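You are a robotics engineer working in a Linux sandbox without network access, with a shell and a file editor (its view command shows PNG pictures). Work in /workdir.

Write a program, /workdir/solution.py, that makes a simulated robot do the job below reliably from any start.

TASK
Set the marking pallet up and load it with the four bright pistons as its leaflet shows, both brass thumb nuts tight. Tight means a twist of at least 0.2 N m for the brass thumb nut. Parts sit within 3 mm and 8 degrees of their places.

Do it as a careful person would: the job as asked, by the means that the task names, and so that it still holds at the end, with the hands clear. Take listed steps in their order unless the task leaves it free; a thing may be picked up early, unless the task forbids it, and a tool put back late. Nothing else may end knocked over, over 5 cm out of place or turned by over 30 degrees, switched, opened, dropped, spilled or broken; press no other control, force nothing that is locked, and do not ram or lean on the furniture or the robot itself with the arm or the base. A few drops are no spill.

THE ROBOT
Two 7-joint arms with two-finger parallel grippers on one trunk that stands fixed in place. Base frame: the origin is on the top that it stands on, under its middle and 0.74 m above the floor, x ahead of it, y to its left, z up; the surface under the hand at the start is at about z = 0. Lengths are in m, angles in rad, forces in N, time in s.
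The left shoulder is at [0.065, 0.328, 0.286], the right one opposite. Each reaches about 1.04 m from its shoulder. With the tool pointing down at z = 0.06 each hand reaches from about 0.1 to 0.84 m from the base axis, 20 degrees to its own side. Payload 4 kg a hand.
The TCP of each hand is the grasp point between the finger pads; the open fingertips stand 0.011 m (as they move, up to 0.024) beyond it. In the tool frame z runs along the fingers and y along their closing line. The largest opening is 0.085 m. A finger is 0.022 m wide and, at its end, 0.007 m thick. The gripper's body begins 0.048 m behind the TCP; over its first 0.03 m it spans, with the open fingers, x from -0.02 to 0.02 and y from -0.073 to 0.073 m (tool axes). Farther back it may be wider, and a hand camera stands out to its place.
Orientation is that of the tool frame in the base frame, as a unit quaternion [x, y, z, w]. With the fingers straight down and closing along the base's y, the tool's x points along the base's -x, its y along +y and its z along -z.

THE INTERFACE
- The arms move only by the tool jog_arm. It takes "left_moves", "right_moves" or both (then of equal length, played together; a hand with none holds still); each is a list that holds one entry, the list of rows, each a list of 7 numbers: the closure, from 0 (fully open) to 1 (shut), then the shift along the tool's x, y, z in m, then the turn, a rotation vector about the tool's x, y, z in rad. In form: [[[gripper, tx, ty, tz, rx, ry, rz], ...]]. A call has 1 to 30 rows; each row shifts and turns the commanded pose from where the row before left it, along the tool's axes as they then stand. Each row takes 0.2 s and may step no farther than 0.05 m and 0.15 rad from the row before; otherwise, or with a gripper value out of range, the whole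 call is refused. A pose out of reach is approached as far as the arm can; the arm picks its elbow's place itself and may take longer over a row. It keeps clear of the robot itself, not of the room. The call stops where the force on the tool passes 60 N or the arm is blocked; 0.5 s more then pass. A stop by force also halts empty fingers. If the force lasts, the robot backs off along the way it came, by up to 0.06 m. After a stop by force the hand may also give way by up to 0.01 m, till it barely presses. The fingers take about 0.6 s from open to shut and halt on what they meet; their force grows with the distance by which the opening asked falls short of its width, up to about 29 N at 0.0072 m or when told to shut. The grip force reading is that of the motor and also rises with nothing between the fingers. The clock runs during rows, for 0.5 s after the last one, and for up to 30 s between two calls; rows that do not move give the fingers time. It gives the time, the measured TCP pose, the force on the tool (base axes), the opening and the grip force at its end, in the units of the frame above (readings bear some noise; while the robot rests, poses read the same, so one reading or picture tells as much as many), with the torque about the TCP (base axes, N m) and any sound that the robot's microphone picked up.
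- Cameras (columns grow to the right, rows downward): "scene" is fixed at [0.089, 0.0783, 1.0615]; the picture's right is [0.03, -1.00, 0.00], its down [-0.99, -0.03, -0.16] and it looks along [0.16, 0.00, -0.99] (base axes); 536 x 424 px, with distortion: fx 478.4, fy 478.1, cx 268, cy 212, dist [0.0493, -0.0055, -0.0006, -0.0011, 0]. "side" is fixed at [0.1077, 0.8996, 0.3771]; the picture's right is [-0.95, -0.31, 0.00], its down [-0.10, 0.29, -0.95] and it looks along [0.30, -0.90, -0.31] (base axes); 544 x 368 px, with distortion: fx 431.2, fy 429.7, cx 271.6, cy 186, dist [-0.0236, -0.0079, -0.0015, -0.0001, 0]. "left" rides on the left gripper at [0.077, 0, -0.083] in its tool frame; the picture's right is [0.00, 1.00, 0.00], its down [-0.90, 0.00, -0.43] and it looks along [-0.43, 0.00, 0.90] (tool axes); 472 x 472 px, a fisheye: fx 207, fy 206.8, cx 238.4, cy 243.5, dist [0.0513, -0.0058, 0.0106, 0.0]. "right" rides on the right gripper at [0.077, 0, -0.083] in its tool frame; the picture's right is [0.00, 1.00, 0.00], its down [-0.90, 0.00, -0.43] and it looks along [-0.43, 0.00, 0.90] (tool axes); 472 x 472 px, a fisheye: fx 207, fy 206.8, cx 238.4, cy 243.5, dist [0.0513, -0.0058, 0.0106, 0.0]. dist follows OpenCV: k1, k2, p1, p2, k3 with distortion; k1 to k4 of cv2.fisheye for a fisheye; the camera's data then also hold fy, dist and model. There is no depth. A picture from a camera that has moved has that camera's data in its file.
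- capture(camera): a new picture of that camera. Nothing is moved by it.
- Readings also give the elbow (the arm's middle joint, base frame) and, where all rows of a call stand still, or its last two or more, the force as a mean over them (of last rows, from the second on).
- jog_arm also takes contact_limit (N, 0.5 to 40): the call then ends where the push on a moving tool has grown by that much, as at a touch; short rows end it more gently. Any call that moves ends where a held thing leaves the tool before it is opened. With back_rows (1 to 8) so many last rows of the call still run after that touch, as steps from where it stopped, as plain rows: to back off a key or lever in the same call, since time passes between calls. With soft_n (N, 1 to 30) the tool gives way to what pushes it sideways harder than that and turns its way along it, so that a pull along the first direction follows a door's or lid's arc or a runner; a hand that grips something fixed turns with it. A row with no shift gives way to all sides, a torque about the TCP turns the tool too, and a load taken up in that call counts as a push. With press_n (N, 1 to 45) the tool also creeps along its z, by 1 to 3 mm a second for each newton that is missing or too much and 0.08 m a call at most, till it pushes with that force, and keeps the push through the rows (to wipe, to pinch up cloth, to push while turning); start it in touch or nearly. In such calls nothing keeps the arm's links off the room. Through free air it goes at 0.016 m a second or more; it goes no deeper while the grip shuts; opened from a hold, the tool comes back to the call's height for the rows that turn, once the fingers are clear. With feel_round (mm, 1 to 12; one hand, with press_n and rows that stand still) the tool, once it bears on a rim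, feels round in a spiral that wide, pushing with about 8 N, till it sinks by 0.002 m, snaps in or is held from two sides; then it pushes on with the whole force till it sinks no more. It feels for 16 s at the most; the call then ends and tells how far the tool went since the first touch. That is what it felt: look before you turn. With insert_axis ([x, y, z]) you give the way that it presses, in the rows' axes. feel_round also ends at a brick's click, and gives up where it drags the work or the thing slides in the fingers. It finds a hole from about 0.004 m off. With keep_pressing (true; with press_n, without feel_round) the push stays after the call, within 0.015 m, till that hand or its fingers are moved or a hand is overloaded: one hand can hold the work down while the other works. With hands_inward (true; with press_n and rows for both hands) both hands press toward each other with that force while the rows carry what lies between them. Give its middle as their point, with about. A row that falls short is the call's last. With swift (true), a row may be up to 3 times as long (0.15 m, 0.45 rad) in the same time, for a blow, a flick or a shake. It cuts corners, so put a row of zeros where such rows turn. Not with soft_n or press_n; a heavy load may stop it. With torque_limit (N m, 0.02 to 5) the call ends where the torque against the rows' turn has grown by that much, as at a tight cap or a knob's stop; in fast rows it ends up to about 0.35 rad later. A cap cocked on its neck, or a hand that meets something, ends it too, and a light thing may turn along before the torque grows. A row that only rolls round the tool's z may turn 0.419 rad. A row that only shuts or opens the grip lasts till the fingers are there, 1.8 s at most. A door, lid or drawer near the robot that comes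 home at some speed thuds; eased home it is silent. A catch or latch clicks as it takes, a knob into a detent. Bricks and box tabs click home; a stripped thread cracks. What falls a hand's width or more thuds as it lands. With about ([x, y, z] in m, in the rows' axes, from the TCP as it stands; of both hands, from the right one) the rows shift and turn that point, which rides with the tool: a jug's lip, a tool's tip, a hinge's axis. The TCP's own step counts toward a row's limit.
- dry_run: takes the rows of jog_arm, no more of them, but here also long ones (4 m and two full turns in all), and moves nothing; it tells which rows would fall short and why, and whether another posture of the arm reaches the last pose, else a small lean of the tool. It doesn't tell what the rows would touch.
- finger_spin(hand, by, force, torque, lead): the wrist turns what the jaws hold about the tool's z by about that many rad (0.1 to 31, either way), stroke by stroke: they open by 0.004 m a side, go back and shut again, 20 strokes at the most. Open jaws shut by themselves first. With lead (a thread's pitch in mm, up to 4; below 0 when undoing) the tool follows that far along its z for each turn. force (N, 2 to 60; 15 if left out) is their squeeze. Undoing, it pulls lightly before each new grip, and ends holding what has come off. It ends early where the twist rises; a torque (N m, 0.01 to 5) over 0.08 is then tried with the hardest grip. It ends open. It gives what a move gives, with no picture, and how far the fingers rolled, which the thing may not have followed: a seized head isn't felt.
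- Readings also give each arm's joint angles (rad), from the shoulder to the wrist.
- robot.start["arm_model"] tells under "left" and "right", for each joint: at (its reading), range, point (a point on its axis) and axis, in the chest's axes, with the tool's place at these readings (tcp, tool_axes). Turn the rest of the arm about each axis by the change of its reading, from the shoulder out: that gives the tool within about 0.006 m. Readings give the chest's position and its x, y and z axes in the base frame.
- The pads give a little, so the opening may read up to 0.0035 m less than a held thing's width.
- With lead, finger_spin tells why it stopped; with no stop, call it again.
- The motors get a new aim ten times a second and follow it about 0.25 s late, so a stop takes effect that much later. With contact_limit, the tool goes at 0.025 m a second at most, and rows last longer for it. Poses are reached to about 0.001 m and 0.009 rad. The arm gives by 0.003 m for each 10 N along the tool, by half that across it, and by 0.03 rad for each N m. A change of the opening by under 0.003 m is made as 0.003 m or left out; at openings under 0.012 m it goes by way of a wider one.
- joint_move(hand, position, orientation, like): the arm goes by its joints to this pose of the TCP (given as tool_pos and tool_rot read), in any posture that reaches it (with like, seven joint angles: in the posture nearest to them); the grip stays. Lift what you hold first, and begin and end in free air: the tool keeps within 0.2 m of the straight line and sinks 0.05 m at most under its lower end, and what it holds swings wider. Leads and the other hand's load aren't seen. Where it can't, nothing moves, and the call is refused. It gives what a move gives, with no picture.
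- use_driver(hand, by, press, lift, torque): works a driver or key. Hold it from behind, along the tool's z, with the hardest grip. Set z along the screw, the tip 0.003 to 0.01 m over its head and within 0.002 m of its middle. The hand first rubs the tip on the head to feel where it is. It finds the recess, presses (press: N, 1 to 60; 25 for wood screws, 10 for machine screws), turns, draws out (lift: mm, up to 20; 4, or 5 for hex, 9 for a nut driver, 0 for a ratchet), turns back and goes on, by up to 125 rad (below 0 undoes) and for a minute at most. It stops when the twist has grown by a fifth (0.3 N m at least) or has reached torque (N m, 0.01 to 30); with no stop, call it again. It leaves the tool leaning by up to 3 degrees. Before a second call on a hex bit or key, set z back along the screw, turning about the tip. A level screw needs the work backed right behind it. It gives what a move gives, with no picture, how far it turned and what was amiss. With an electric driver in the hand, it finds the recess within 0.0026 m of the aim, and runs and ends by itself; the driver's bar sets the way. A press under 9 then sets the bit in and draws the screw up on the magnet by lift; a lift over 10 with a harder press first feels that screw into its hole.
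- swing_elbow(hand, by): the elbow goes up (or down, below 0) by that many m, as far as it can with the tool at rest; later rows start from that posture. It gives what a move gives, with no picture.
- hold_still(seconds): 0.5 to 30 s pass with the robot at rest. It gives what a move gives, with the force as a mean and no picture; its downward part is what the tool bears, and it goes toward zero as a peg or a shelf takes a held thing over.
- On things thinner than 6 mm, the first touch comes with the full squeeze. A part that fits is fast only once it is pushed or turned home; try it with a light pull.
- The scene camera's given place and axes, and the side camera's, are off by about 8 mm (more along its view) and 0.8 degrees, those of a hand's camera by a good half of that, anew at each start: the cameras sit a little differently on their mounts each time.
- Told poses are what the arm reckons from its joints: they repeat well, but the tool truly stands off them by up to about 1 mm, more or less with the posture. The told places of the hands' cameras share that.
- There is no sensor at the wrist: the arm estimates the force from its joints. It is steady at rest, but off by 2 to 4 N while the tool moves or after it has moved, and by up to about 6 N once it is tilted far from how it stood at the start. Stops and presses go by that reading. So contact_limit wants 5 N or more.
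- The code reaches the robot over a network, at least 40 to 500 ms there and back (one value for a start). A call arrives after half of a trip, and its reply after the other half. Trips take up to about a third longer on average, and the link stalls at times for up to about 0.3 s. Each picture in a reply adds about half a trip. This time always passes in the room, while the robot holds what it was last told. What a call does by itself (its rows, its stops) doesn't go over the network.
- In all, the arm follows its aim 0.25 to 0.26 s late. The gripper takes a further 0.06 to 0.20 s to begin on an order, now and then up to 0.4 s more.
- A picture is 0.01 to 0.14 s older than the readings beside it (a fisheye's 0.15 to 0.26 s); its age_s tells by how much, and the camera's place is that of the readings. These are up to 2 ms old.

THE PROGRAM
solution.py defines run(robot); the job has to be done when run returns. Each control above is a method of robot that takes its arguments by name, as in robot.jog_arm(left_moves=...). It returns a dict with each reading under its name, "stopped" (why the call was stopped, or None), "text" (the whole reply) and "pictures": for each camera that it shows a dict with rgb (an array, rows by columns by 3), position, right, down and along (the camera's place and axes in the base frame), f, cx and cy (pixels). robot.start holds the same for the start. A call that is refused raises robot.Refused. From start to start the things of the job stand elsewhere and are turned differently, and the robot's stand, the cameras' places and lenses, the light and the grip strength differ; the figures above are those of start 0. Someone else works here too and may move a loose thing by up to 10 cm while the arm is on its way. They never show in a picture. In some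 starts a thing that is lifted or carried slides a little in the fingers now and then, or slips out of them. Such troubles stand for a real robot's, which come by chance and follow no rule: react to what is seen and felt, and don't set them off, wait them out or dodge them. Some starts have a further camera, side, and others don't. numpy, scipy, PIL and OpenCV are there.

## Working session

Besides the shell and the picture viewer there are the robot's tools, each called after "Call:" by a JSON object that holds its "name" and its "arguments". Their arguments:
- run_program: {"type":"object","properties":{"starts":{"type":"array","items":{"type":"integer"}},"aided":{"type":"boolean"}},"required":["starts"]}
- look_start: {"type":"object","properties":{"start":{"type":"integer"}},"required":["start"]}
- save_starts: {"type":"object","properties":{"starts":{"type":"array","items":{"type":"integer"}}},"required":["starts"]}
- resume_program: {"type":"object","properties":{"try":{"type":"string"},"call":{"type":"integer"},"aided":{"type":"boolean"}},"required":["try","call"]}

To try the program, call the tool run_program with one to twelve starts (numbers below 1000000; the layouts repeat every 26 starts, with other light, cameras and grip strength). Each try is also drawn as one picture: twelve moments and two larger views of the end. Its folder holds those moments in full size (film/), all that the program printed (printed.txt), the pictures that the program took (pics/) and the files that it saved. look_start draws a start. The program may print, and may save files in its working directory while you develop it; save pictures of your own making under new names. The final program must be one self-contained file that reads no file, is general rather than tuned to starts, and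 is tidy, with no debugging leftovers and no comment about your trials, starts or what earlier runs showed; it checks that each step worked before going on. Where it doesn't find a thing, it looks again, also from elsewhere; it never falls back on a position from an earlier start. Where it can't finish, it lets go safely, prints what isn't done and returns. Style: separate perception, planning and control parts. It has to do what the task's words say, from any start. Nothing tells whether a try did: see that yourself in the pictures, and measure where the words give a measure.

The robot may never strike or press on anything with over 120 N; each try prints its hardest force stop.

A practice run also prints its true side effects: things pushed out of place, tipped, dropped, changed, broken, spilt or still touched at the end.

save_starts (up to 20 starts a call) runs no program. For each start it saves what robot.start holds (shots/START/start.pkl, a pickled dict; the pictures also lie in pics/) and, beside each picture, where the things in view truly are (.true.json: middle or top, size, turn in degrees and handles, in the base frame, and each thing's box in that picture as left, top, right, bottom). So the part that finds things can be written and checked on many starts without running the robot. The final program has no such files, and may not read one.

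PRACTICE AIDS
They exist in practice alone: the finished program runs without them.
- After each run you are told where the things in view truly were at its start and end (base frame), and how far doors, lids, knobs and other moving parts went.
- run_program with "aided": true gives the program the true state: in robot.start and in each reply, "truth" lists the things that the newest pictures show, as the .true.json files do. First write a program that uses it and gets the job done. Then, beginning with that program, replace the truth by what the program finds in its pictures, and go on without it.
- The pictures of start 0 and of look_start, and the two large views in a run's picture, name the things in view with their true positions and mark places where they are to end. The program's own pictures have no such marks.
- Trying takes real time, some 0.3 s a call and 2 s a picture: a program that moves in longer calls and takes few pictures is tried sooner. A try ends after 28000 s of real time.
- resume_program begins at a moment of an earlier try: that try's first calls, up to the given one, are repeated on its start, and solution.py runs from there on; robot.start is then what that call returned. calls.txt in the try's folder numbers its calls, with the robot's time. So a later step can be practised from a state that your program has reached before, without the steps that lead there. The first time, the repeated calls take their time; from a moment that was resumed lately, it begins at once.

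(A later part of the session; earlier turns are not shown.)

```bash
cd /workdir; cat src/30_parts.py src/40_camera.py src/45_fit.py src/47_calibrate.py
```

```text
# ======================================================================================
# Models of the parts (sizes in mm; a part's origin is the middle of the face it seats on)
# ======================================================================================


class Mark:
    """A circle on a face; the named colour layer is higher inside it (sign 1) or outside (-1)."""

    def __init__(self, diameter, centre, layer="shade", sign=1, normal=Z, spacing=2.0):
        self.layer, self.sign, self.normal = layer, sign, np.asarray(normal, float)
        self.points, self.tangents = circle(
            diameter * MM / 2, np.array(centre) * MM, self.normal, spacing * MM)


class Model:
    """A thing as the cameras see it: (colour, solid) pairs, the most striking first, and marks.

    It is spotted by its first colour, unless another is named. Its bulk takes up room but has
    edges too faint to be looked for.
    """

    def __init__(self, paints, marks=(), spacing=1.5, bulk=Solid(), colour=None):
        self.paints, self.marks, self.spacing, self.bulk = paints, list(marks), spacing * MM, bulk
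        self.colour, self.blob = colour or paints[0][0], paints[0][1]
        painted = joined(solid for _, solid in paints)
        self.solid, self.creases = bulk + painted, painted.creases(self.spacing)
        self.hull = self.solid.hull().reshape(-1, 3)
        self.middle = self.blob.centre[0]
        self.radius = norm(self.hull - self.middle).max()
        self.blob_radius = norm(self.blob.hull() - self.middle).max()


@dataclass(eq=False)
class Grip:
    """Two faces that the pads can squeeze. Its frame lies midway between them, with y across."""

    frame: np.ndarray
    width: float
    length: float    # along its x; 0 if the part is round there
    height: float
    cost: float = 0.0
    pitches: tuple = (0, 8, 15, 22, 30, 40, 50, 60, 72, 90, 110, 122, 135, 155, 180)

    @property
    def centre(self):
        return self.frame[:3, 3]


def by_sides(width, length, low, high, yaw=0.0, **options):
    frame = flat_pose(0, 0, (low + high) / 2 * MM, math.radians(yaw))
    return [Grip(frame, width * MM, length * MM, (high - low) * MM, **options)]


def by_handle(width, length, low, high):
    """A flat handle is best held by its faces, but can be by its edges too."""
    return by_sides(width, length, low, high) + by_sides(length, width, low, high, 90, cost=3.0)


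def by_ends(low, high, length, height, yaw=0.0, radius=0.0, pitches=(0,)):
    """A part that lies along something may leave room for the fingers only at its ends, or at a rim."""
    frames = (flat_pose(0, 0, (low + high) / 2 * MM, math.radians(yaw))
              @ pose(matrix=turn(X, [-np.pi / 2, np.pi / 2])) @ pose(radius * MM * Z))
    return [Grip(frame, (high - low) * MM, length * MM, height * MM, 6.0, pitches) for frame in frames]


@dataclass(eq=False)
class Kind:
    """A kind of part: how it looks and lies, where it is gripped and where it belongs."""

    name: str
    model: Model
    symmetry: int    # how many turns about its z look alike; 0 for any
    grips: list      # the usual one first
    goals: list      # its places, in the pallet's axes
    entry: float     # how far above its place it meets what takes it
    leans: tuple = ()            # the tilts at which it can lie, nearly upright
    falls: tuple = (90,)         # and fallen over
    proud: float = 0.0           # how far above its place it comes to rest when it is let down
    looks: tuple = ()            # how it looks lying and overturned, if that differs

    @property
    def width(self):
        return self.grips[0].width

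    @property
    def is_round(self):
        return self.grips[0].length == 0

    @property
    def attitudes(self):
        """Its tilts, in groups within which one model shows it."""
        falls = [(tilt,) for tilt in self.falls] if self.looks else [self.falls] * bool(self.falls)
        return [(0,) + self.leans] + falls

    def look(self, tilt):
        return (self.model, *self.looks)[round(2 * tilt / np.pi)] if self.looks else self.model

    def twin(self, frame, near, any_turn=False):
        """A pose turned about its own axis, as far as that makes no difference, to be near another."""
        yaw = yaw_of(inverse(frame) @ near)
        if self.symmetry and not any_turn:
            yaw -= wrap(yaw, 2 * np.pi / self.symmetry)
        return frame @ flat_pose(0, 0, 0, yaw)

    def mismatch(self, a, b, any_turn=False):
        """Distance and angle between two poses of this kind, but for its symmetry."""
        middle = pose(self.model.middle)
        return gap(self.twin(a, b, any_turn) @ middle, b @ middle)


PALLET_TOP, KIT_TOP = 0.018, 0.020
SEATS = {"blue": [(-40, -40), (40, 40)], "red": [(40, -40), (-40, 40)]}
PIN_HOLES = [(x, y) for y in (-82, 82) for x in (-40, 40)]
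STUDS = [(-88, 0), (88, 0)]
SOCKET = (86, -84)
STUD_HEIGHT, TAB_HEIGHT, CROWN_HEIGHT, SLEEVE_HEIGHT, MASK_HEIGHT = 72, 6, 52, 52.5, 3
TAB_HOLE = (0, -42, TAB_HEIGHT - 0.2)
THREAD_PITCH, TIGHT = 1.25, 0.2
GROOVES = np.array([0.646, 0.75, 0.854])    # on a piston, as shares of its height
TIPPING = 60                                # the tilt from which a spigot still rights itself


def places(points, height):
    """Upright poses on the pallet, each with its -y toward the pallet's nearer long side."""
    return [flat_pose(x * MM, y * MM, height * MM, np.pi if y > 0 else 0.0) for x, y in points]


def socket(x, y):
    return "shade", block((x - 15.3, x + 15.3), (y - 6.35, y + 6.35), (0, 11.7))


def kit_model():
    pegs = joined(rod(8, (0, 20), x, -74.9) for x in (24.3, 72.3)) + joined(rod(8, (0, 12), x, -122.5) for x in (16, 72))
    return Model([("paper", block((-98, 98), (-145, 145), (-20, 0))), socket(-55.6, -95)], spacing=8, bulk=pegs)


def pallet_model():
    marks = [Mark(6.4, (x, y, 0)) for x, y in PIN_HOLES]
    for colour, hole in (("blue", 14.4), ("red", 11.4)):
        for x, y in SEATS[colour]:
            marks += [Mark(37.6, (x, y, 0.4), colour, spacing=3), Mark(hole, (x, y, 0), spacing=3),
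                      Mark(24.1, (x, y, 0.4), colour, -1, spacing=3)]
    return Model([("grey", block((-106, 106), (-100.2, 100.2), (-0.1, 0))), socket(*SOCKET),
                  (None, joined(rod(7.8, (0, STUD_HEIGHT - 1.3), x, y) for x, y in STUDS))], marks, 4,
                 bulk=block((-106, 106), (-100.2, 100.2), (-18, -0.1)))


def spigot(colour, disc, height, step, blade, width, stub):
    body = (rod(disc, (0, height - 0.2)) + rod(step, (height - 0.2, height + 4.8))
            + block((-blade / 2, blade / 2), (-width / 2, width / 2), (height + 4.8, height + 17.9))
            + block((-8.75, 8.75), (-50.8, -15), (0, TAB_HEIGHT - 0.2)))
    model = Model([(colour, body), (None, rod(stub, (-10, 0)))], [Mark(6.4, TAB_HOLE, None)])
    grips = by_handle(width + 0.3, blade, height + 6.8, height + 17)
    for yaw in (45, 90, 135):
        grips += by_ends(0, height + 4.8, 16, 6, yaw, step / 2 - 3, (0, 22))
    for yaw in (45, 68, 90, 112, 135):
        grips += by_sides(disc, 0, 0, height, yaw, cost=6.0, pitches=(72, 90, 110, 122, 135, 155, 180))
    return Kind(colour + " spigot", model, 1, grips, places(SEATS[colour], 0), 0.010,
                leans=(13, 24, 35), falls=(TIPPING, 100, 160, 180))


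def piston(name, colour, diameter, height):
    """Standing, its side mirrors the bench and only its upper end is silver; lying, all of it is."""
    scale, body = diameter / 52, rod(diameter - 0.55, (0, height - 0.1))
    crown, skirt = (rod(diameter - 0.55, (low, low + 0.1)) for low in (height - 0.1, -0.1))
    bowl, hollow = Mark(27.5 * scale, (0, 0, height), None), Mark(diameter - 6, (0, 0, -0.1), normal=-Z, spacing=4)
    bores = [Mark(14 * scale, (0, side * 24 * scale, 19.5 * scale), normal=side * Y) for side in (-1, 1)]
    model = Model([("silver", crown), (None, body)], [bowl] + bores)
    looks = Model([("silver", body)], [bowl]), Model([("silver", skirt), (None, body)], [hollow])
    grips = (by_sides(diameter, 0, height - 17, height - 1) + by_sides(diameter, 0, 1, height - 17, cost=3.0)
             + by_ends(0, height, 20, 26))
    return Kind(name + " piston", model, 2, grips, places(SEATS[colour], CROWN_HEIGHT - height), 0.018,
                falls=(90, 180), looks=looks)


def mask_plate():
    holes = [(44, SEATS["blue"]), (36, SEATS["red"]), (9, STUDS)]
    marks = [Mark(size, (x, y, MASK_HEIGHT), "slate", -1, spacing=3) for size, spots in holes for x, y in spots]
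    model = Model([("yellow", block((-20, 20), (-5.8, 5.8), (MASK_HEIGHT, 25))),
                   ("slate", block((-102, 102), (-72, 72), (0, MASK_HEIGHT)))], marks, 3)
    return Kind("mask plate", model, 2, by_handle(12, 40, 7, 24), places([(0, 0)], SLEEVE_HEIGHT),
                (STUD_HEIGHT - SLEEVE_HEIGHT) * MM, leans=(8, 18), falls=())


PALLET, KIT = pallet_model(), kit_model()
LEAFLET_SLOPE = pose(4.5 * MM * Z, turn(Y, math.radians(30)))
LEAFLET = Model([("paper", block((0, 3), (-210, 210), (0, 312)).moved(LEAFLET_SLOPE))], spacing=10)
LEAFLET_STAND = block((-2, 160), (-215, 215), (-3, 315)).moved(LEAFLET_SLOPE)

BLUE_SPIGOT = spigot("blue", 52.9, 6, 44.3, 30, 14.5, 14)
RED_SPIGOT = spigot("red", 44.7, 13, 37.4, 24.7, 12.1, 11)
PIN = Kind("index pin", Model([("yellow", rod(13.7, (0.2, 15.8))),
                               (None, rod(5.6, (-15, 0.2)) + rod(3, (-16, -15)))], spacing=1.0),
           0, by_sides(14, 0, 4, 15.5) + by_ends(-16, 16, 6, 8), places(PIN_HOLES, TAB_HEIGHT), 0.016,
           falls=(70, 90, 180))
WIDE_PISTON = piston("wide", "blue", 52, 46)
NARROW_PISTON = piston("narrow", "red", 44, 39)
KEY = Kind("key", Model([("green", block((-11.7, 11.7), (-3, 3), (0, 39.5)))]),
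           2, by_handle(6, 23.4, 22, 37) + by_sides(23.4, 6, 1, 22, 90, cost=6.0) + by_ends(0, 39.5, 20, 6),
           places([SOCKET], 0), 0.012)
SLEEVE = Kind("spacer sleeve",
              Model([("slate", rod(17.6, (0, SLEEVE_HEIGHT)))], [Mark(8.9, (0, 0, SLEEVE_HEIGHT))], colour="dark"),
              0, by_sides(17.4, 0, 33, 52) + by_sides(17.4, 0, 1, 33, cost=3.0) + by_ends(0, SLEEVE_HEIGHT, 14, 14),
              places(STUDS, 0), STUD_HEIGHT * MM)
MASK = mask_plate()
NUT = Kind("thumb nut", Model([("yellow", rod(26.4, (6.3, 17))), (None, rod(14, (0, 6.3)))],
                              [Mark(8, (0, 0, 17)), Mark(8, (0, 0, 0), normal=-Z)]),
           0, by_sides(26.4, 0, 7, 16.5) + by_ends(0, 17, 12, 14), places(STUDS, SLEEVE_HEIGHT + MASK_HEIGHT),
           (STUD_HEIGHT - SLEEVE_HEIGHT - MASK_HEIGHT) * MM, falls=(45, 90, 180), proud=0.007)
SPIGOTS, PISTONS, SLENDER = (BLUE_SPIGOT, RED_SPIGOT), (WIDE_PISTON, NARROW_PISTON), (PIN, KEY, SLEEVE)
STEPS = (BLUE_SPIGOT, RED_SPIGOT, PIN, WIDE_PISTON, NARROW_PISTON, KEY, SLEEVE, MASK, NUT)
# ======================================================================================
# Perception: cameras and colours
# ======================================================================================


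BRIGHT = ("red", "blue", "yellow", "green")
LAYERS = BRIGHT + ("grey", "silver", "shade", "slate", "dark", "wood", "paper")
EDGE_NOISE, KEPT = 0.5, 10


def ramp(value, low, high):
    return np.clip((value - low) / (high - low), 0, 1)


@functools.lru_cache(maxsize=None)
def image_circle(shape, centre):
    rows, columns = np.indices(shape)
    return (np.hypot(columns - centre[0], rows - centre[1]) <= min(shape) / 2 + 3).astype(np.float32)


class View:
    """One picture with its camera's place and lens; what is worked out from it is kept only for a while."""

    def __init__(self, picture, blockers):
        self.blockers, self.trust = blockers, 0.2
        self.bytes = np.array(picture["rgb"], np.uint8)
        left, _, right = np.linalg.svd(
            np.array([picture["right"], picture["down"], picture["along"]], float).T)
        self.told = pose(picture["position"], left @ right)
        self.frame = self.told
        self.focal = np.array([picture["f"], picture.get("fy", picture["f"])], float)
        self.centre = np.array([picture["cx"], picture["cy"]], float)
        self.dist = np.zeros(5)
        self.dist[:len(picture.get("dist", []))] = picture.get("dist", [])
        self.fisheye = picture.get("model") == "fisheye"
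        shape = self.bytes.shape[:2]
        self.valid = image_circle(shape, tuple(self.centre)) if self.fisheye else np.ones(shape, np.float32)

    @property
    def eye(self):
        return self.frame[:3, 3]

    def lens(self, local):
        """Pixels of points that are given in the camera's axes."""
        x, y, z = np.moveaxis(local, -1, 0)
        k = self.dist
        if self.fisheye:
            radius = np.hypot(x, y) + 1e-12
            angle = np.arctan2(radius, z)
            t = angle * angle
            scale = angle * (1 + t * (k[0] + t * (k[1] + t * (k[2] + t * k[3])))) / radius
            a, b = x * scale, y * scale
        else:
            z = np.maximum(z, 1e-3)
            x, y = np.clip(x / z, -1.5, 1.5), np.clip(y / z, -1.5, 1.5)
            t = x * x + y * y
            scale = 1 + t * (k[0] + t * (k[1] + t * k[4]))
            a = x * scale + 2 * k[2] * x * y + k[3] * (t + 2 * x * x)
            b = y * scale + k[2] * (t + 2 * y * y) + 2 * k[3] * x * y
        return np.stack([a, b], axis=-1) * self.focal + self.centre

    def project(self, points):
        return self.lens((np.asarray(points, float) - self.eye) @ self.frame[:3, :3])

    def rays(self, pixels):
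        seen = (np.asarray(pixels, float) - self.centre) / self.focal
        guess = seen.copy()
        for _ in range(12):
            if self.fisheye:
                angle = norm(guess)[..., None]
                local = np.concatenate([unit(guess) * np.sin(angle), np.cos(angle)], axis=-1)
            else:
                local = unit(np.concatenate([guess, np.ones_like(guess[..., :1])], axis=-1))
            guess = guess + 0.7 * (seen - (self.lens(local) - self.centre) / self.focal)
        return local @ self.frame[:3, :3].T

    def on_level(self, pixels, height):
        """Where the rays of these pixels meet a level plane."""
        rays = self.rays(pixels)
        return self.eye + rays * ((height - self.eye[2]) / np.minimum(rays[..., 2:], -1e-3))

    def pixel_size(self, point):
        return norm(np.asarray(point) - self.eye) / self.focal[0]

    @staticmethod
    def sample(image, pixels, method=cv2.INTER_LINEAR):
        pixels = np.asarray(pixels, np.float32)
        flat = pixels.reshape(-1, 2)
        width = min(len(flat), 4096)
        if not width:
            return np.zeros(pixels.shape[:-1] + image.shape[2:], image.dtype)
        padded = np.resize(flat, (-(-len(flat) // width), width, 2))
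        values = cv2.remap(image, padded, None, method, borderMode=cv2.BORDER_CONSTANT)
        values = values.reshape((-1,) + image.shape[2:])[:len(flat)]
        return values.reshape(pixels.shape[:-1] + image.shape[2:])

    def sees(self, points):
        return self.sample(self.valid, self.project(points)) > 0.99

    def covered_by(self, solid):
        """Which pixels show a solid, with a small rim."""
        rows, columns = np.mgrid[1.5:self.valid.shape[0]:4, 1.5:self.valid.shape[1]:4]
        hit = solid.entry(self.eye, self.eye + self.rays(np.stack([columns, rows], axis=-1))) < 2
        hit = cv2.resize(hit.astype(np.float32), self.valid.shape[::-1])
        return (cv2.dilate(hit, np.ones((5, 5))) > 0.1).astype(np.float32)

    @functools.lru_cache(maxsize=KEPT)
    def unblocked(self):
        """Which pixels show the room and not the robot."""
        return self.valid * (1 - self.covered_by(self.blockers.grown(3 * MM)))

    def layer(self, name):
        return self.layers()[name]

    @functools.lru_cache(maxsize=KEPT)
    def layers(self):
        """How much each pixel looks like each colour; shade and slate only count as differences."""
        rgb = self.bytes.astype(np.float32)
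        red, green, blue = np.moveaxis(np.log(cv2.GaussianBlur(rgb, (0, 0), 0.6) + 4), -1, 0)
        warm, gold, light = red - green, green - blue, np.maximum(np.maximum(red, green), blue)
        grey = ramp(np.abs(warm + gold), 0.34, 0.16) * ramp(np.abs(warm), 0.22, 0.1)
        wood = ramp(warm, 0.06, 0.11) * ramp(warm, 0.4, 0.3) * ramp(gold, 0.08, 0.14) * ramp(gold, 0.5, 0.4)
        lit = (wood > 0.9) & (self.valid > 0)
        light -= np.percentile(light[lit], 75) if lit.any() else light.mean()
        return {
            "rgb": rgb,
            "red": ramp(warm, 0.35, 0.75) * ramp(gold - warm, 0.1, -0.1),
            "blue": ramp(-warm - gold, 0.3, 0.7) * ramp(gold, -0.05, -0.2),
            "yellow": ramp(gold, 0.45, 0.85) * ramp(gold - warm, 0.1, 0.3) * ramp(warm, -0.2, -0.05),
            "green": ramp(np.minimum(-warm, gold), 0.12, 0.32),
            "grey": grey * ramp(light, -0.75, -0.45),
            "silver": grey * ramp(light, -0.52, -0.28),
            "shade": -1.2 * light,
            "slate": 0.6 * grey - light,
            "dark": grey * ramp(light, -0.2, -0.5),
            "wood": wood * ramp(light, -0.75, -0.5),
            "paper": ramp(warm, 0.13, 0.08) * ramp(np.abs(gold), 0.3, 0.22) * ramp(light, -0.1, 0.15),
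        }
CREASE, ANY_EDGE = -2, -1


@dataclass
class Edges:
    """Edges of a model as found in one picture."""

    points: np.ndarray
    slopes: np.ndarray
    offsets: np.ndarray
    found: np.ndarray
    weights: np.ndarray

    def jacobian(self, anchor):
        """Pixels that each edge moves per shift along and turn about the anchor's axes."""
        lever = np.cross(self.points - anchor[:3, 3], self.slopes)
        return np.hstack([self.slopes @ anchor[:3, :3], lever @ anchor[:3, :3]])

    def hits(self):
        return self.found * np.exp(-0.5 * (self.offsets / 0.9) ** 2)

    def support(self):
        return np.sum(self.hits() * self.weights) / (self.weights.sum() + 1)


def visible_edges(view, model, frame, blockers):
    """The model's edge points in sight, their normals, and which colour layer falls across each.

    Edges that are seen nearly end on are thinned out, for their points crowd together in the picture.
    """
    eye = apply(inverse(frame), view.eye)
    points, tangents = (np.concatenate(p) for p in zip(model.creases, model.solid.flanks(eye, model.spacing)))
    side_on = norm(np.cross(tangents, unit(points - eye))) > 0.5 * (np.arange(len(points)) * 0.618 % 1)
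    points, tangents = points[side_on], tangents[side_on]
    normals = unit(np.cross(tangents, points - eye))
    probe = 1.5 * normals * (norm(points - eye) / view.focal[0])[:, None]
    layers = np.full(len(points), CREASE)
    for colour, solid in model.paints[::-1]:
        if colour:
            on_it = np.abs(solid.distance(points)) < 0.05 * MM
            behind, ahead = (np.isfinite(solid.entry(eye, points + s * probe)) for s in (-1, 1))
            outline = on_it & (behind != ahead)
            normals[outline & ahead] *= -1
            layers[outline] = LAYERS.index(colour)
    for mark in model.marks:
        facing = unit(eye - mark.points) @ mark.normal > 0.3
        outward = np.cross(mark.tangents, mark.normal)[facing] * mark.sign
        across = unit(np.cross(mark.tangents, mark.points - eye))[facing]
        across *= np.sign(np.sum(across * outward, axis=1))[:, None]
        points, normals = np.vstack([points, mark.points[facing]]), np.vstack([normals, across])
        layers = np.append(layers, np.full(len(across), LAYERS.index(mark.layer) if mark.layer else ANY_EDGE))
    free = model.solid.grown(-0.02 * MM).entry(eye, points) > 1
    points, normals, layers = apply(frame, points[free]), normals[free] @ frame[:3, :3].T, layers[free]
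    size = view.pixel_size(points)[:, None]
    free = view.sees(points)
    for side in (-1.5, 1.5):
        free &= blockers.entry(view.eye, points + side * size * normals) > 1
    return points[free], normals[free], layers[free]


def find_edges(view, model, frame, blockers, reach):
    """Searches across each of the model's edges, as far as reach pixels, for the real one.

    An edge with the wrong colour behind it counts less but still counts, for gloss and shade hide colours.
    """
    points, normals, layers = visible_edges(view, model, frame, blockers)
    if not len(points):
        return Edges(points, normals, *np.zeros((3, 0)))
    pixels = view.project(points)
    along = unit(view.project(points + 1e-5 * np.cross(normals, unit(points - view.eye))) - pixels)
    across = along[:, ::-1] * [1, -1]
    scale = np.sum((view.project(points + 1e-5 * normals) - pixels) * across, axis=1) / 1e-5
    across *= np.sign(scale)[:, None]
    steps = np.arange(-math.ceil(reach * 3) - 4, math.ceil(reach * 3) + 5) / 3
    track = pixels[:, None] + steps[:, None] * across[:, None]
    colour = sum(view.sample(view.layer("rgb"), track + s * along[:, None], cv2.INTER_CUBIC) for s in (-0.7, 0.7))
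    contrast = norm(colour[:, 5:-1] - colour[:, 1:-5]) / 2
    gate = np.full(contrast.shape, 1.0)
    for index in set(layers[layers >= 0]):
        level = view.sample(view.layer(LAYERS[index]), track[layers == index])
        gate[layers == index] = np.clip((level[:, :-6] - level[:, 6:]) / 0.25, 0.3, 1)
    steps = steps[3:-3]
    left, peak, right = contrast[:, :-2], contrast[:, 1:-1], contrast[:, 2:]
    strength = np.where((peak >= left) & (peak > right), peak * gate[:, 1:-1], 0)
    best = np.argmax(np.sqrt(strength) * np.exp(-0.5 * (steps[1:-1] / reach) ** 2), axis=1)
    left, peak, right, strength, gate = (v[np.arange(len(best)), best]
                                         for v in (left, peak, right, strength, gate[:, 1:-1]))
    offsets = steps[best + 1] + np.clip((left - right) / (left - 2 * peak + right - 1e-6), -1, 1) / 6
    dimness = np.clip(200 / (colour.mean(axis=(1, 2)) + 1), 1, 1.8)
    found = ramp(strength * dimness, 5, 17) * (0.65 + 0.35 * gate)
    return Edges(points, normals * np.abs(scale)[:, None], offsets, found, np.where(layers == CREASE, 0.35, 1))


def robust_step(jacobian, offsets, weights, spread, pull, scale):
    """The step that best explains the offsets, against a prior that pulls it back to -pull."""
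    step = np.zeros(len(spread))
    for width in (2 * scale, scale, scale, scale):
        share = weights / (1 + ((offsets - jacobian @ step) / width) ** 2) ** 2 / EDGE_NOISE ** 2
        information = (jacobian.T * share) @ jacobian + np.diag(spread ** -2.0)
        step = np.linalg.solve(information, jacobian.T @ (share * offsets) - pull / spread ** 2)
    return step


def twist(step):
    return pose(step[:3], rotation(step[3:]))


@dataclass
class Fit:
    """A pose found from edges; for each picture, the share that agree and how many were in sight."""

    frame: np.ndarray
    supports: list
    counts: list

    @property
    def support(self):
        return np.dot(self.supports, self.counts) / (sum(self.counts) + 1e-9)


def fit_edges(model, frame, sights, spread, reaches=(3, 2, 1.5, 1.5), axes=None):
    """Moves a model till its edges lie on those of some pictures, given with what blocks them.

    spread is the prior's standard deviation (mm and degrees) along and about the given axes; each
    round searches as many pixels as its reach, and with no round the pose is only judged.
    """
    spread = np.concatenate([np.array(spread[:3]) * MM, np.radians(spread[3:])]) + 1e-7
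    anchor = pose(apply(frame, model.middle), np.eye(3) if axes is None else axes)
    total = np.zeros(6)
    edges = [] if reaches else [find_edges(view, model, frame, blockers, 1.5) for view, blockers in sights]
    for reach in reaches:
        edges = [find_edges(view, model, frame, blockers, reach) for view, blockers in sights]
        weights = np.concatenate([e.found * e.weights for e in edges])
        step = robust_step(np.vstack([e.jacobian(anchor) for e in edges]),
                           np.concatenate([e.offsets for e in edges]), weights, spread, total, reach / 2)
        frame = anchor @ twist(step) @ inverse(anchor) @ frame
        for e in edges:
            e.offsets -= e.jacobian(anchor) @ step
        anchor[:3, 3] = apply(frame, model.middle)
        total += step
    return Fit(frame, [e.support() for e in edges], [e.weights.sum() for e in edges])
def calibrate(sights, pallet):
    """Finds how a hand's camera truly sits on its mount, and the pallet's pose with it."""
    spread = np.array([0.03, 0.03, 0.02 * MM, 0.001, 0.001, 0.1] + [0.005] * 3 + [0.015] * 3)
    mount, total = np.eye(4), np.zeros(12)
    for reach in (14, 10, 7, 4, 3, 2, 1.5, 1.5):
        edges = [find_edges(view, PALLET, pallet, blockers, reach) for view, blockers in sights]
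        rows = [np.hstack([e.jacobian(pallet), -e.jacobian(view.frame)])
                for e, (view, _) in zip(edges, sights)]
        step = robust_step(np.vstack(rows), np.concatenate([e.offsets for e in edges]),
                           np.concatenate([e.found * e.weights for e in edges]), spread, total, reach / 2)
        pallet, mount, total = pallet @ twist(step[:6]), mount @ twist(step[6:]), total + step
        for view, _ in sights:
            view.frame = view.told @ mount
    return mount, Fit(pallet, [e.support() for e in edges], [e.weights.sum() for e in edges])
```

```bash
cd /workdir; cat src/50_layout.py src/55_detect.py src/56_ground.py
```

```text
# ======================================================================================
# Perception: the bench, the pallet, the kit board and the leaflets
# ======================================================================================

CELL = 0.005
GRID_X, GRID_Y = np.arange(-0.25, 0.95, CELL), np.arange(-0.9, 1.3, CELL)


def plan_of(views, layer, height):
    """A colour layer as seen from above at one height, and how well each cell was seen."""
    cells = np.stack(np.broadcast_arrays(GRID_X[:, None], GRID_Y, height), axis=-1)
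    total, weight = np.zeros((2,) + cells.shape[:2], np.float32)
    for view in views:
        pixels = view.project(cells)
        drop = unit(view.eye - cells)[..., 2]
        share = view.sample(view.unblocked(), pixels) * ramp(drop, 0.1, 0.6) * view.trust
        share *= (2 * MM / np.maximum(view.pixel_size(cells), MM)) ** 2
        total += share * view.sample(view.layer(layer), pixels)
        weight += share
    return total / (weight + 1e-6), weight > 0.03


def stamp(probes, yaws):
    """How well a pattern of (plan, points, weight) probes matches at each cell, and at which yaw."""
    best = np.full((len(GRID_X), len(GRID_Y)), -np.inf, np.float32)
    best_yaw, rim = np.zeros_like(best), 64
    padded = [np.pad(plan * np.float32(weight / len(points)), rim) for plan, points, weight in probes]
    for yaw in yaws:
        score = np.zeros_like(best)
        for plan, (_, points, _) in zip(padded, probes):
            for i, j in np.round(points @ turn(Z, yaw)[:2, :2].T / CELL).astype(int) + rim:
                score += plan[i:i + score.shape[0], j:j + score.shape[1]]
        best_yaw[score > best] = yaw
        best = np.maximum(best, score)
    return best, best_yaw


def peak_of(score, yaws, height):
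    i, j = np.unravel_index(np.argmax(score), score.shape)
    return score[i, j], flat_pose(GRID_X[i], GRID_Y[j], height, float(yaws[i, j]))


def signed_plan(views, layer, height):
    """1 where the colour is, -1 where it is not, and 0 where nothing was seen."""
    plan, seen = plan_of(views, layer, height)
    return (2 * plan - 1) * seen


def rectangle(half_x, half_y, spacing):
    corners = np.array([(half_x, half_y), (-half_x, half_y), (-half_x, -half_y), (half_x, -half_y)])
    return np.vstack([line(a, b, spacing)[0] for a, b in zip(corners, np.roll(corners, 1, axis=0))])


def levelled(frame):
    """A pose of the pallet, laid flat on the bench."""
    return flat_pose(*frame[:2, 3], PALLET_TOP, yaw_of(frame))


def find_pallet(view):
    """Looks for the pallet's coloured rings and its outline in one picture."""
    probes = [(signed_plan([view], "grey", PALLET_TOP), rectangle(0.095, 0.09, 0.06), 0.25),
              (signed_plan([view], "grey", PALLET_TOP), rectangle(0.118, 0.112, 0.06), -0.15)]
    for colour, seats in SEATS.items():
        rings = [circle(0.0155, np.array([x, y, 0]) * MM, Z, 1)[0][::2, :2] for x, y in seats]
        probes.append((plan_of([view], colour, PALLET_TOP)[0], np.vstack(rings), 0.5))
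    _, frame = peak_of(*stamp(probes, np.radians(np.arange(0, 180, 4))), PALLET_TOP)
    return fit_board(PALLET, frame, [(view, view.blockers)], (10, 10, 8, 1, 1, 5))


def fit_board(model, frame, sights, spread):
    """Fits the pallet or the kit board both ways round; only the key's socket tells them apart."""
    twins = [frame, frame @ flat_pose(0, 0, 0, np.pi)]
    fits = [fit_edges(model, twin, sights, spread, (6, 4, 3, 2, 1.5)) for twin in twins]
    return max(fits, key=lambda fit: fit.support + 0.3 * fit_edges(
        Model(model.paints[1:2]), fit.frame, sights, (1, 1, 0, 0, 0, 0), (2,)).support)


def find_kit(views, pallet):
    plan = signed_plan(views, "paper", KIT_TOP)
    cells = np.stack(np.broadcast_arrays(GRID_X[:, None], GRID_Y, 0.01), axis=-1)
    plan[PALLET.solid[:1].moved(pallet).distance(cells) < 0.005] = -1
    probes = [(plan, rectangle(0.088, 0.135, 0.04), 0.4), (plan, rectangle(0.04, 0.08, 0.06), 0.2),
              (plan, rectangle(0.108, 0.155, 0.04), -0.4)]
    score, frame = peak_of(*stamp(probes, np.radians(np.arange(0, 180, 3))), KIT_TOP)
    sights = [(view, view.blockers) for view in views if view.trust == 1]
    if score < 0.45:
        return None
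    return fit_board(KIT, frame, sights, (8, 8, 0, 0, 0, 3)).frame if sights else frame


def find_leaflets(views):
    """The leaflets stand at the bench's far side, leaning back, and face the robot."""
    probes = []
    for up in (0.012, 0.08, 0.15, 0.22, 0.29):
        x, _, z = apply(LEAFLET_SLOPE, up * Z)
        plan = signed_plan(views, "paper", z)
        probes += [(plan, np.array([(x, -0.2), (x, 0.2)]), 0.05), (plan, np.array([(x, -0.222), (x, 0.222)]), -0.05)]
    across = np.linspace(-0.2, 0.2, 9)
    for up, weight in ((0.008, 0.2), (-0.012, -0.2), (0.304, 0.05), (0.325, -0.05)):
        x, _, z = apply(LEAFLET_SLOPE, up * Z)
        probes.append((signed_plan(views, "paper", z), np.stack(np.broadcast_arrays(x, across), -1), weight))
    score, yaws = stamp(probes, np.radians(np.arange(-24, 25, 2)))
    score[GRID_X < 0.35] = 0
    sights, leaflets = [(view, view.blockers) for view in views if view.trust == 1], []
    while len(leaflets) < 2:
        match, frame = peak_of(score, yaws, 0.0)
        if match < 0.42:
            break
        if sights:
            frame = fit_edges(LEAFLET, frame, sights, (8, 8, 0, 0, 0, 2), (5, 3, 2)).frame
        leaflets.append(frame)
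        score[:, np.abs(GRID_Y - frame[1, 3]) < 0.42] = 0
    return leaflets


def find_bench_end(views, beyond):
    """The y of the bench's left end: the longest line past a given y where the wood gives out."""
    wood, seen = plan_of(views, "wood", 0.0)
    step = (wood[:, :-4] - wood[:, 4:]) * (seen[:, :-4] & seen[:, 4:])
    score = ndimage.uniform_filter1d(step.sum(axis=0), 3) * (GRID_Y[2:-2] > beyond)
    return GRID_Y[2:-2][np.argmax(score)] if score.max() * CELL > 0.1 else None
# ======================================================================================
# Perception: the loose parts
# ======================================================================================

SEATED, STEADY, LEANING = (0.6, 0.6, 0.4, 0.3, 0.3, 3), (6, 6, 0.6, 0.7, 0.7, 10), (6, 6, 6, 9, 9, 9)
LIKELY, FAIR, SURE, CERTAIN = 0.5, 0.56, 0.65, 0.8
FAINT = 0.2    # allowed for a piston, which hardly stands out against the pallet
STAMP, SLACK, FALLEN = 30, 7, 0.7


@dataclass(eq=False)
class Part:
    """A part as last seen.

    since is the first picture that can show it lying like this, grain the size of a pixel on it,
    edges how many of them were in sight, and bore how plainly a piston's pin bore was seen.
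    """

    kind: Kind
    frame: np.ndarray
    spread: tuple
    score: float = 0.0
    since: int = 0
    grain: float = 1.0
    goal: np.ndarray = None
    edges: float = 0.0
    bore: float = 0.0

    @property
    def model(self):
        return self.kind.look(tilt_of(self.frame))

    @property
    def middle(self):
        return apply(self.frame, self.model.middle)

    @property
    def fallen(self):
        return tilt_of(self.frame) > FALLEN

    @property
    def trusted(self):
        """A fallen part has so many ways to match that it counts only when seen from near."""
        return (self.goal is not None or self.score > SURE and self.grain < 1.2 * MM
                or self.score > CERTAIN and not self.fallen)

    @property
    def solid(self):
        return self.kind.model.solid.moved(self.frame)


def resting_turns(kind, tilts):
    """The ways in which a kind can lie at the given tilts, as far as its outline tells them apart."""
    yaws = np.radians(np.arange(0, 360, 15))
    rolls = [0.0] if kind.is_round else np.radians(np.arange(0, 360 / kind.symmetry, 45))
    turns = []
    for tilt in tilts:
        if tilt % 180:
            turns += [turn(Z, yaws) @ turn(X, math.radians(tilt)) @ turn(Z, roll) for roll in rolls]
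        else:
            own = yaws[:1] if kind.is_round else yaws[:len(yaws) // kind.symmetry]
            turns.append(turn(Z, own) @ turn(X, math.radians(tilt)))
    return np.concatenate(turns)


def resting_poses(model, turns, view, ray, level):
    """Poses in which a model, turned in the given ways, rests on a level with its coloured middle on a ray."""
    heights = level - (turns[:, 2] @ model.hull.T).min(axis=1)
    in_hole = (turns[:, 2, 2] > 0.999) & (heights > level + MM) & (level > 0)
    turns = np.concatenate([turns, turns[in_hole]])
    heights = np.concatenate([heights, np.full(in_hole.sum(), level)])
    middles = turns @ model.middle
    points = view.eye + ray * ((heights + middles[:, 2] - view.eye[2]) / ray[2])[:, None]
    return pose(points - middles, turns)


def match_outlines(view, model, frames, blockers, lookalikes):
    """Slides the outline of each pose over the model's colour; gives scores and shifted poses."""
    middles = apply(frames, [model.middle])[:, 0]
    along, reach = unit(middles[0] - view.eye), np.median(norm(middles - view.eye))
    across = swing(-Z, along)[:, :2].T
    cell = model.blob_radius / (STAMP / 2 - 3.5)
    steps = (np.arange(STAMP + 2 * SLACK) - (STAMP - 1) / 2 - SLACK) * cell
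    cells = view.eye + reach * along + steps[:, None, None] * across[1] + steps[:, None] * across[0]
    above = np.minimum(1, (view.eye[2] - np.median(middles[:, 2])) / (view.eye[2] - cells[..., 2]))
    known = view.sees(cells) & (blockers.entry(view.eye, cells) > above)
    known &= np.isinf(lookalikes.entry(view.eye, cells))
    member = view.sample(view.layer(model.colour), view.project(cells)) * known
    rays = apply(frames, model.blob.hull().reshape(-1, 3)) - view.eye
    corners = (rays @ across.T) * (reach / cell / (rays @ along))[..., None] + (STAMP - 1) / 2
    stamps = np.zeros((len(frames), 2, STAMP, STAMP), np.uint8)
    for (inside, band), pieces in zip(stamps, np.round(corners * 16).astype(np.int32).reshape(len(frames), -1, 32, 2)):
        for points in pieces:
            middle = points.mean(axis=0)
            points = points - 7 * unit(points - middle)
            cv2.fillConvexPoly(inside, cv2.convexHull(points.astype(np.int32)), 1, cv2.LINE_8, 4)
        band[:] = cv2.dilate(inside, np.ones((5, 5), np.uint8)) - inside
    stamps = stamps.reshape(-1, STAMP * STAMP).astype(np.float32)
    windows = np.lib.stride_tricks.sliding_window_view(np.float32([member, known]), (STAMP, STAMP), (1, 2))
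    coloured, seen = np.moveaxis((stamps @ windows.reshape(-1, STAMP * STAMP).T).reshape(len(stamps), 2, -1), 1, 0)
    share = coloured / np.maximum(seen, 0.75 * stamps.sum(axis=1)[:, None] + 1)
    scores = share[0::2] - share[1::2]
    rows, columns = np.divmod(scores.argmax(axis=1), 2 * SLACK + 1)
    rays = along * reach + cell * np.stack([columns - SLACK, rows - SLACK], axis=-1) @ across
    found = view.eye + rays * ((middles[:, 2] - view.eye[2]) / rays[:, 2])[:, None]
    return scores.max(axis=1), shifted(frames, found - middles)


def best_outlines(kind, scores, frames, count):
    """The best matching poses that differ from each other."""
    chosen = []
    for i in np.argsort(-scores)[:60]:
        if len(chosen) == count or scores[i] < max(0.35, scores.max() - 0.2):
            break
        turns = [kind.mismatch(frames[i], other, kind.is_round)[1] for _, other in chosen]
        heights = [abs(frames[i, 2, 3] - other[2, 3]) for _, other in chosen]
        if all(angle > 0.35 or height > 8 * MM for angle, height in zip(turns, heights)):
            chosen.append((scores[i], frames[i]))
    return chosen


def stem_support(kind, frame, view, blockers):
    """How plainly the edges of a pin's shaft or of a nut's hub show."""
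    edges = find_edges(view, kind.model, frame, blockers, 1.5)
    local = apply(inverse(frame), edges.points)
    on_stem = local[:, 2] < -MM if kind is PIN else (local[:, 2] < 5 * MM) & (norm(local[:, :2]) > 6 * MM)
    return edges.hits()[on_stem].sum() / (on_stem.sum() + 3)


def wrong_end(kind, frame, view, blockers):
    """How plainly a pin's shaft, a nut's hub or a spigot's stub shows at the end where this pose has none."""
    flipped = frame @ pose(2 * kind.model.middle, turn(X, np.pi))
    if kind is PIN or kind is NUT and view.pixel_size(frame[:3, 3]) < 1.25 * MM:
        own, other = (stem_support(kind, either, view, blockers) for either in (frame, flipped))
        by_chance = 0.4 if kind is NUT else 0.3 if abs(frame[2, 2]) < 0.5 else LIKELY
        return ramp(other - max(own, by_chance), 0, 0.14)
    if kind not in SPIGOTS or apply(inverse(frame), view.eye)[2] < 0:
        return 0.0
    points = apply(flipped, kind.model.paints[1][1].grown(-3 * MM).hull()[0])
    clear = view.sees(points) & (blockers.entry(view.eye, points) > 1)
    clear &= np.isfinite(kind.model.blob.moved(frame).grown(-2 * MM).entry(view.eye, points))
    bare = 1 - view.sample(view.layer(kind.model.colour), view.project(points))
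    return ramp(np.sum(bare * clear) / len(points), 0.25, 0.55)


def side_darkness(kind, frame, sights):
    """How dark the side of a standing piston is; where it is hardly in sight, that is left in doubt."""
    ring, values = circle(kind.width / 2, 0 * Z, Z, 3 * MM)[0], [np.full(6, 0.57)]
    middles = apply(frame, np.outer([0.2, 0.35, 0.5, 0.65], kind.model.middle))
    for view, blockers in sights:
        facing = ring[np.sum(unit(view.eye - frame[:3, 3] - ring) * unit(ring), axis=1) > 0.25]
        points = (middles[:, None] + facing).reshape(-1, 3)
        points = points[view.sees(points) & (blockers.entry(view.eye, points) > 1)]
        values.append(view.sample(view.layer("dark"), view.project(points)))
    return np.concatenate(values).mean()


def piston_score(kind, frame, sights, score, on_mask):
    """The score of a piston's edges, weighed by what tells its ends apart.

    Another job's pistons stand upside down and are dark; this job's look so only where they mirror the mask plate.
    """
    model = kind.look(tilt_of(frame))
    if model is kind.looks[0]:
        depth = max(groove_depth(kind, frame, *sight) for sight in sights)
        too_far = ramp(sights[0][0].pixel_size(frame[:3, 3]) / MM, 1.15, 1.4)
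        return score * max(0.9 * too_far, ramp(depth, 0.01, 0.03)) + 0.35 * ramp(depth, 0.01, 0.06)
    other, flipped = kind.look(np.pi - tilt_of(frame)), frame @ pose(kind.model.middle, turn(X, np.pi))
    lead = max((rim_support(model, frame, *sight) - rim_support(other, flipped, *sight) for sight in sights), key=abs)
    if model is kind.model:
        return score * ramp(lead, -0.05, 0.3)
    return score * ramp(lead, -0.1, 0.1) * (on_mask or ramp(side_darkness(kind, frame, sights), 0.7, 0.45))


def rim_support(model, frame, view, blockers):
    """How plainly the upper end of a standing piston shows the rim of its bowl, or of its hollow skirt."""
    edges = find_edges(view, model, frame, blockers, 1.5)
    on_rim = norm(edges.points - apply(frame, model.middle)) < 0.95 * model.blob_radius
    on_rim &= np.abs(apply(inverse(frame), edges.points)[:, 2] - model.middle[2]) < MM
    return edges.hits()[on_rim].sum() / (on_rim.sum() + 3)


def groove_depth(kind, frame, view, blockers):
    """How much darker than their neighbourhood a lying piston's ring grooves are; that tells its ends apart."""
    height = kind.model.middle[2]
    ring = circle(kind.width / 2, 0 * Z, Z, 2 * MM)[0]
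    ring = ring[unit(view.eye - apply(frame, ring)) @ frame[:3, :3] * unit(ring) @ np.ones(3) > 0.4]
    heights = np.linspace(-1.5, 1.5, 7)[:, None, None] * MM + (GROOVES[:, None] + [-0.052, 0, 0.052]) * height
    points = apply(frame, ring + heights[..., None, None] * Z)
    clear = (view.sees(points) & (blockers.entry(view.eye, points) > 1)).all(axis=2)
    below, on, above = np.moveaxis(view.sample(view.layer("shade"), view.project(points)), 2, 0)
    depth = np.clip(on - np.maximum(below, above), -0.2, 0.2)
    return np.max(np.sum(depth * clear, axis=(1, 2)) / (np.sum(clear, axis=(1, 2)) + 5))


def bore_angle(kind, frame, sights):
    """The turn about a piston's axis that lays its pin bore on the darkest spot of its side."""
    mark = kind.model.marks[-1]
    centre = mark.points.mean(axis=0)
    rim = (mark.points - centre)[np.abs(mark.points - centre)[:, 2] < 4 * MM]
    inside, beside = centre + np.vstack([0.6 * rim, 0.25 * rim]), centre + rim * [1.45, 1, 1]
    angles = np.radians(np.arange(0, 360, 2.0))
    turned_frames = frame @ pose(matrix=turn(Z, angles))
    evidence = np.zeros(len(angles))
    for view, blockers in sights:
        points = [apply(turned_frames, p) for p in (inside, beside)]
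        dark, light = (view.sample(view.layer("shade"), view.project(p)).mean(axis=1) for p in points)
        middles = points[0].mean(axis=1)
        facing = np.sum(unit(view.eye - middles) * turned_frames[:, :3, 1], axis=1)
        clear = (view.sees(points[1]) & (blockers.entry(view.eye, points[1]) > 1)).all(axis=1)
        size = np.clip(facing * 5 * MM / view.pixel_size(middles) - 0.5, 0, 3)
        evidence += clear * size * (np.minimum(dark - light, 1.2) - 0.25)
    evidence = ndimage.gaussian_filter1d(evidence.reshape(2, -1).sum(axis=0), 1.5, mode="wrap")
    return wrap(angles[np.argmax(evidence)], np.pi), evidence.max()


def lettering(frame, view, blockers):
    """How much more mottled the key's visible face is at its top, where the lettering is, than at its foot."""
    side = math.copysign(3, (view.eye - frame[:3, 3]) @ frame[:3, 1])
    heights = np.arange(14) + np.array([[3], [22.5]])
    points = apply(frame, np.stack(np.broadcast_arrays(np.arange(-8, 9), side, heights[..., None]), axis=-1) * MM)
    clear = view.sees(points) & (blockers.grown(MM).entry(view.eye, points) > 1)
    pale = np.log(view.sample(view.layer("rgb"), view.project(points))[..., 0] + 4)
    steps, known = np.abs(np.diff(pale)), clear[..., 1:] & clear[..., :-1]
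    foot, top = np.sum(steps * known, axis=(1, 2)) / (np.sum(known, axis=(1, 2)) + 1)
    return (top - foot) * known.mean(axis=(1, 2)).min()
class Ground:
    """Where the bench has been seen bare, where it still was when last seen, and where something unknown stands."""

    PITCH, LEVELS = 0.01, np.array([0.004, 0.025, 0.05, 0.08])

    def __init__(self):
        x, y = np.arange(-0.04, 0.75, self.PITCH), np.arange(-0.6, 1.15, self.PITCH)
        self.cells = np.stack(np.meshgrid(x, y, self.LEVELS, indexing="ij"), axis=-1)
        self.spots = self.cells[:, :, 0] * [1, 1, 0]
        self.bare = np.zeros(self.cells.shape[:3], bool)
        self.filled = np.zeros(self.cells.shape[:3], int)
        self.vacant, self.searched = np.zeros((2,) + self.cells.shape[:2], bool)

    def note(self, view, known):
        """Wood frees all that lies before it; anything else that isn't known may fill it."""
        explained = view.covered_by(known.grown(4 * MM))
        wood = cv2.blur(view.layer("wood"), (3, 3))
        pixels = view.project(self.cells)
        usable = (view.sample(view.unblocked(), pixels) > 0.99) & (view.pixel_size(self.cells) < 2.6 * MM)
        usable &= unit(view.eye - self.cells)[..., 2] > 0.35
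        wooden = usable & (view.sample(wood, pixels) > 0.5)
        strange = usable & (view.sample(np.maximum(wood, explained), pixels) < 0.2)
        self.bare |= wooden
        self.filled += strange
        self.vacant = (self.vacant | wooden[..., 0]) & ~strange[..., 0]
        inner = cv2.erode(view.unblocked(), np.ones((41, 41)), borderValue=0)
        near = usable[..., 1] & (view.pixel_size(self.spots) < 1.9 * MM) & (view.sample(inner, pixels[..., 1, :]) > 0.99)
        near[near] = known.entry(view.eye, self.cells[..., 1, :][near]) > 0.9
        self.searched |= near

    def clutter(self, bench_end, known):
        """Upright blocks round the things that were seen but are none of the known ones; a tall one gets more room."""
        solid = (self.filled > 0) & ~self.bare
        foot = solid[..., 0] & (self.spots[..., 1] < bench_end - 0.03) & (self.spots[..., 0] > 0.02)
        foot[foot] = known.distance(self.cells[..., 0, :][foot]) > 0.02
        foot = ndimage.binary_opening(foot, np.ones((2, 2)))
        heights = np.append(0, self.LEVELS + [0.02, 0.02, 0.02, 0.07])[np.cumprod(solid, axis=-1).sum(axis=-1)] * foot
        blocks = []
        for i, j in np.unique(np.argwhere(foot) // 4, axis=0) * 4:
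            tile = np.s_[i:i + 4, j:j + 4]
            points = self.spots[tile][foot[tile]]
            low, high = points.min(axis=0) - self.PITCH / 2, points.max(axis=0) + self.PITCH / 2
            high[2] = np.percentile(heights[tile][foot[tile]], 75)
            blocks.append(piece((low + high) / 2, (high - low) / 2))
        return joined(blocks)

    def bare_spots(self):
        """The spots amid bare bench, and which of them still were so when last seen."""
        bare, vacant = (ndimage.binary_erosion(cells, iterations=3) for cells in (self.bare[..., 0], self.vacant))
        return self.spots[bare], vacant[bare]

    def next_search(self, wanted, near):
        """The middle of the best patch that is wanted and not yet searched; it then counts as searched."""
        unseen = ndimage.gaussian_filter((wanted & ~self.searched).astype(float), 0.06 / self.PITCH)
        if unseen.max() < 0.05:
            return None
        worth = unseen * np.exp(-norm(self.spots - near) / 0.15) * (unseen >= 0.05)
        spot = self.spots[np.unravel_index(np.argmax(worth), worth.shape)]
        self.searched |= norm(self.spots - spot) < 0.08
        return spot
```

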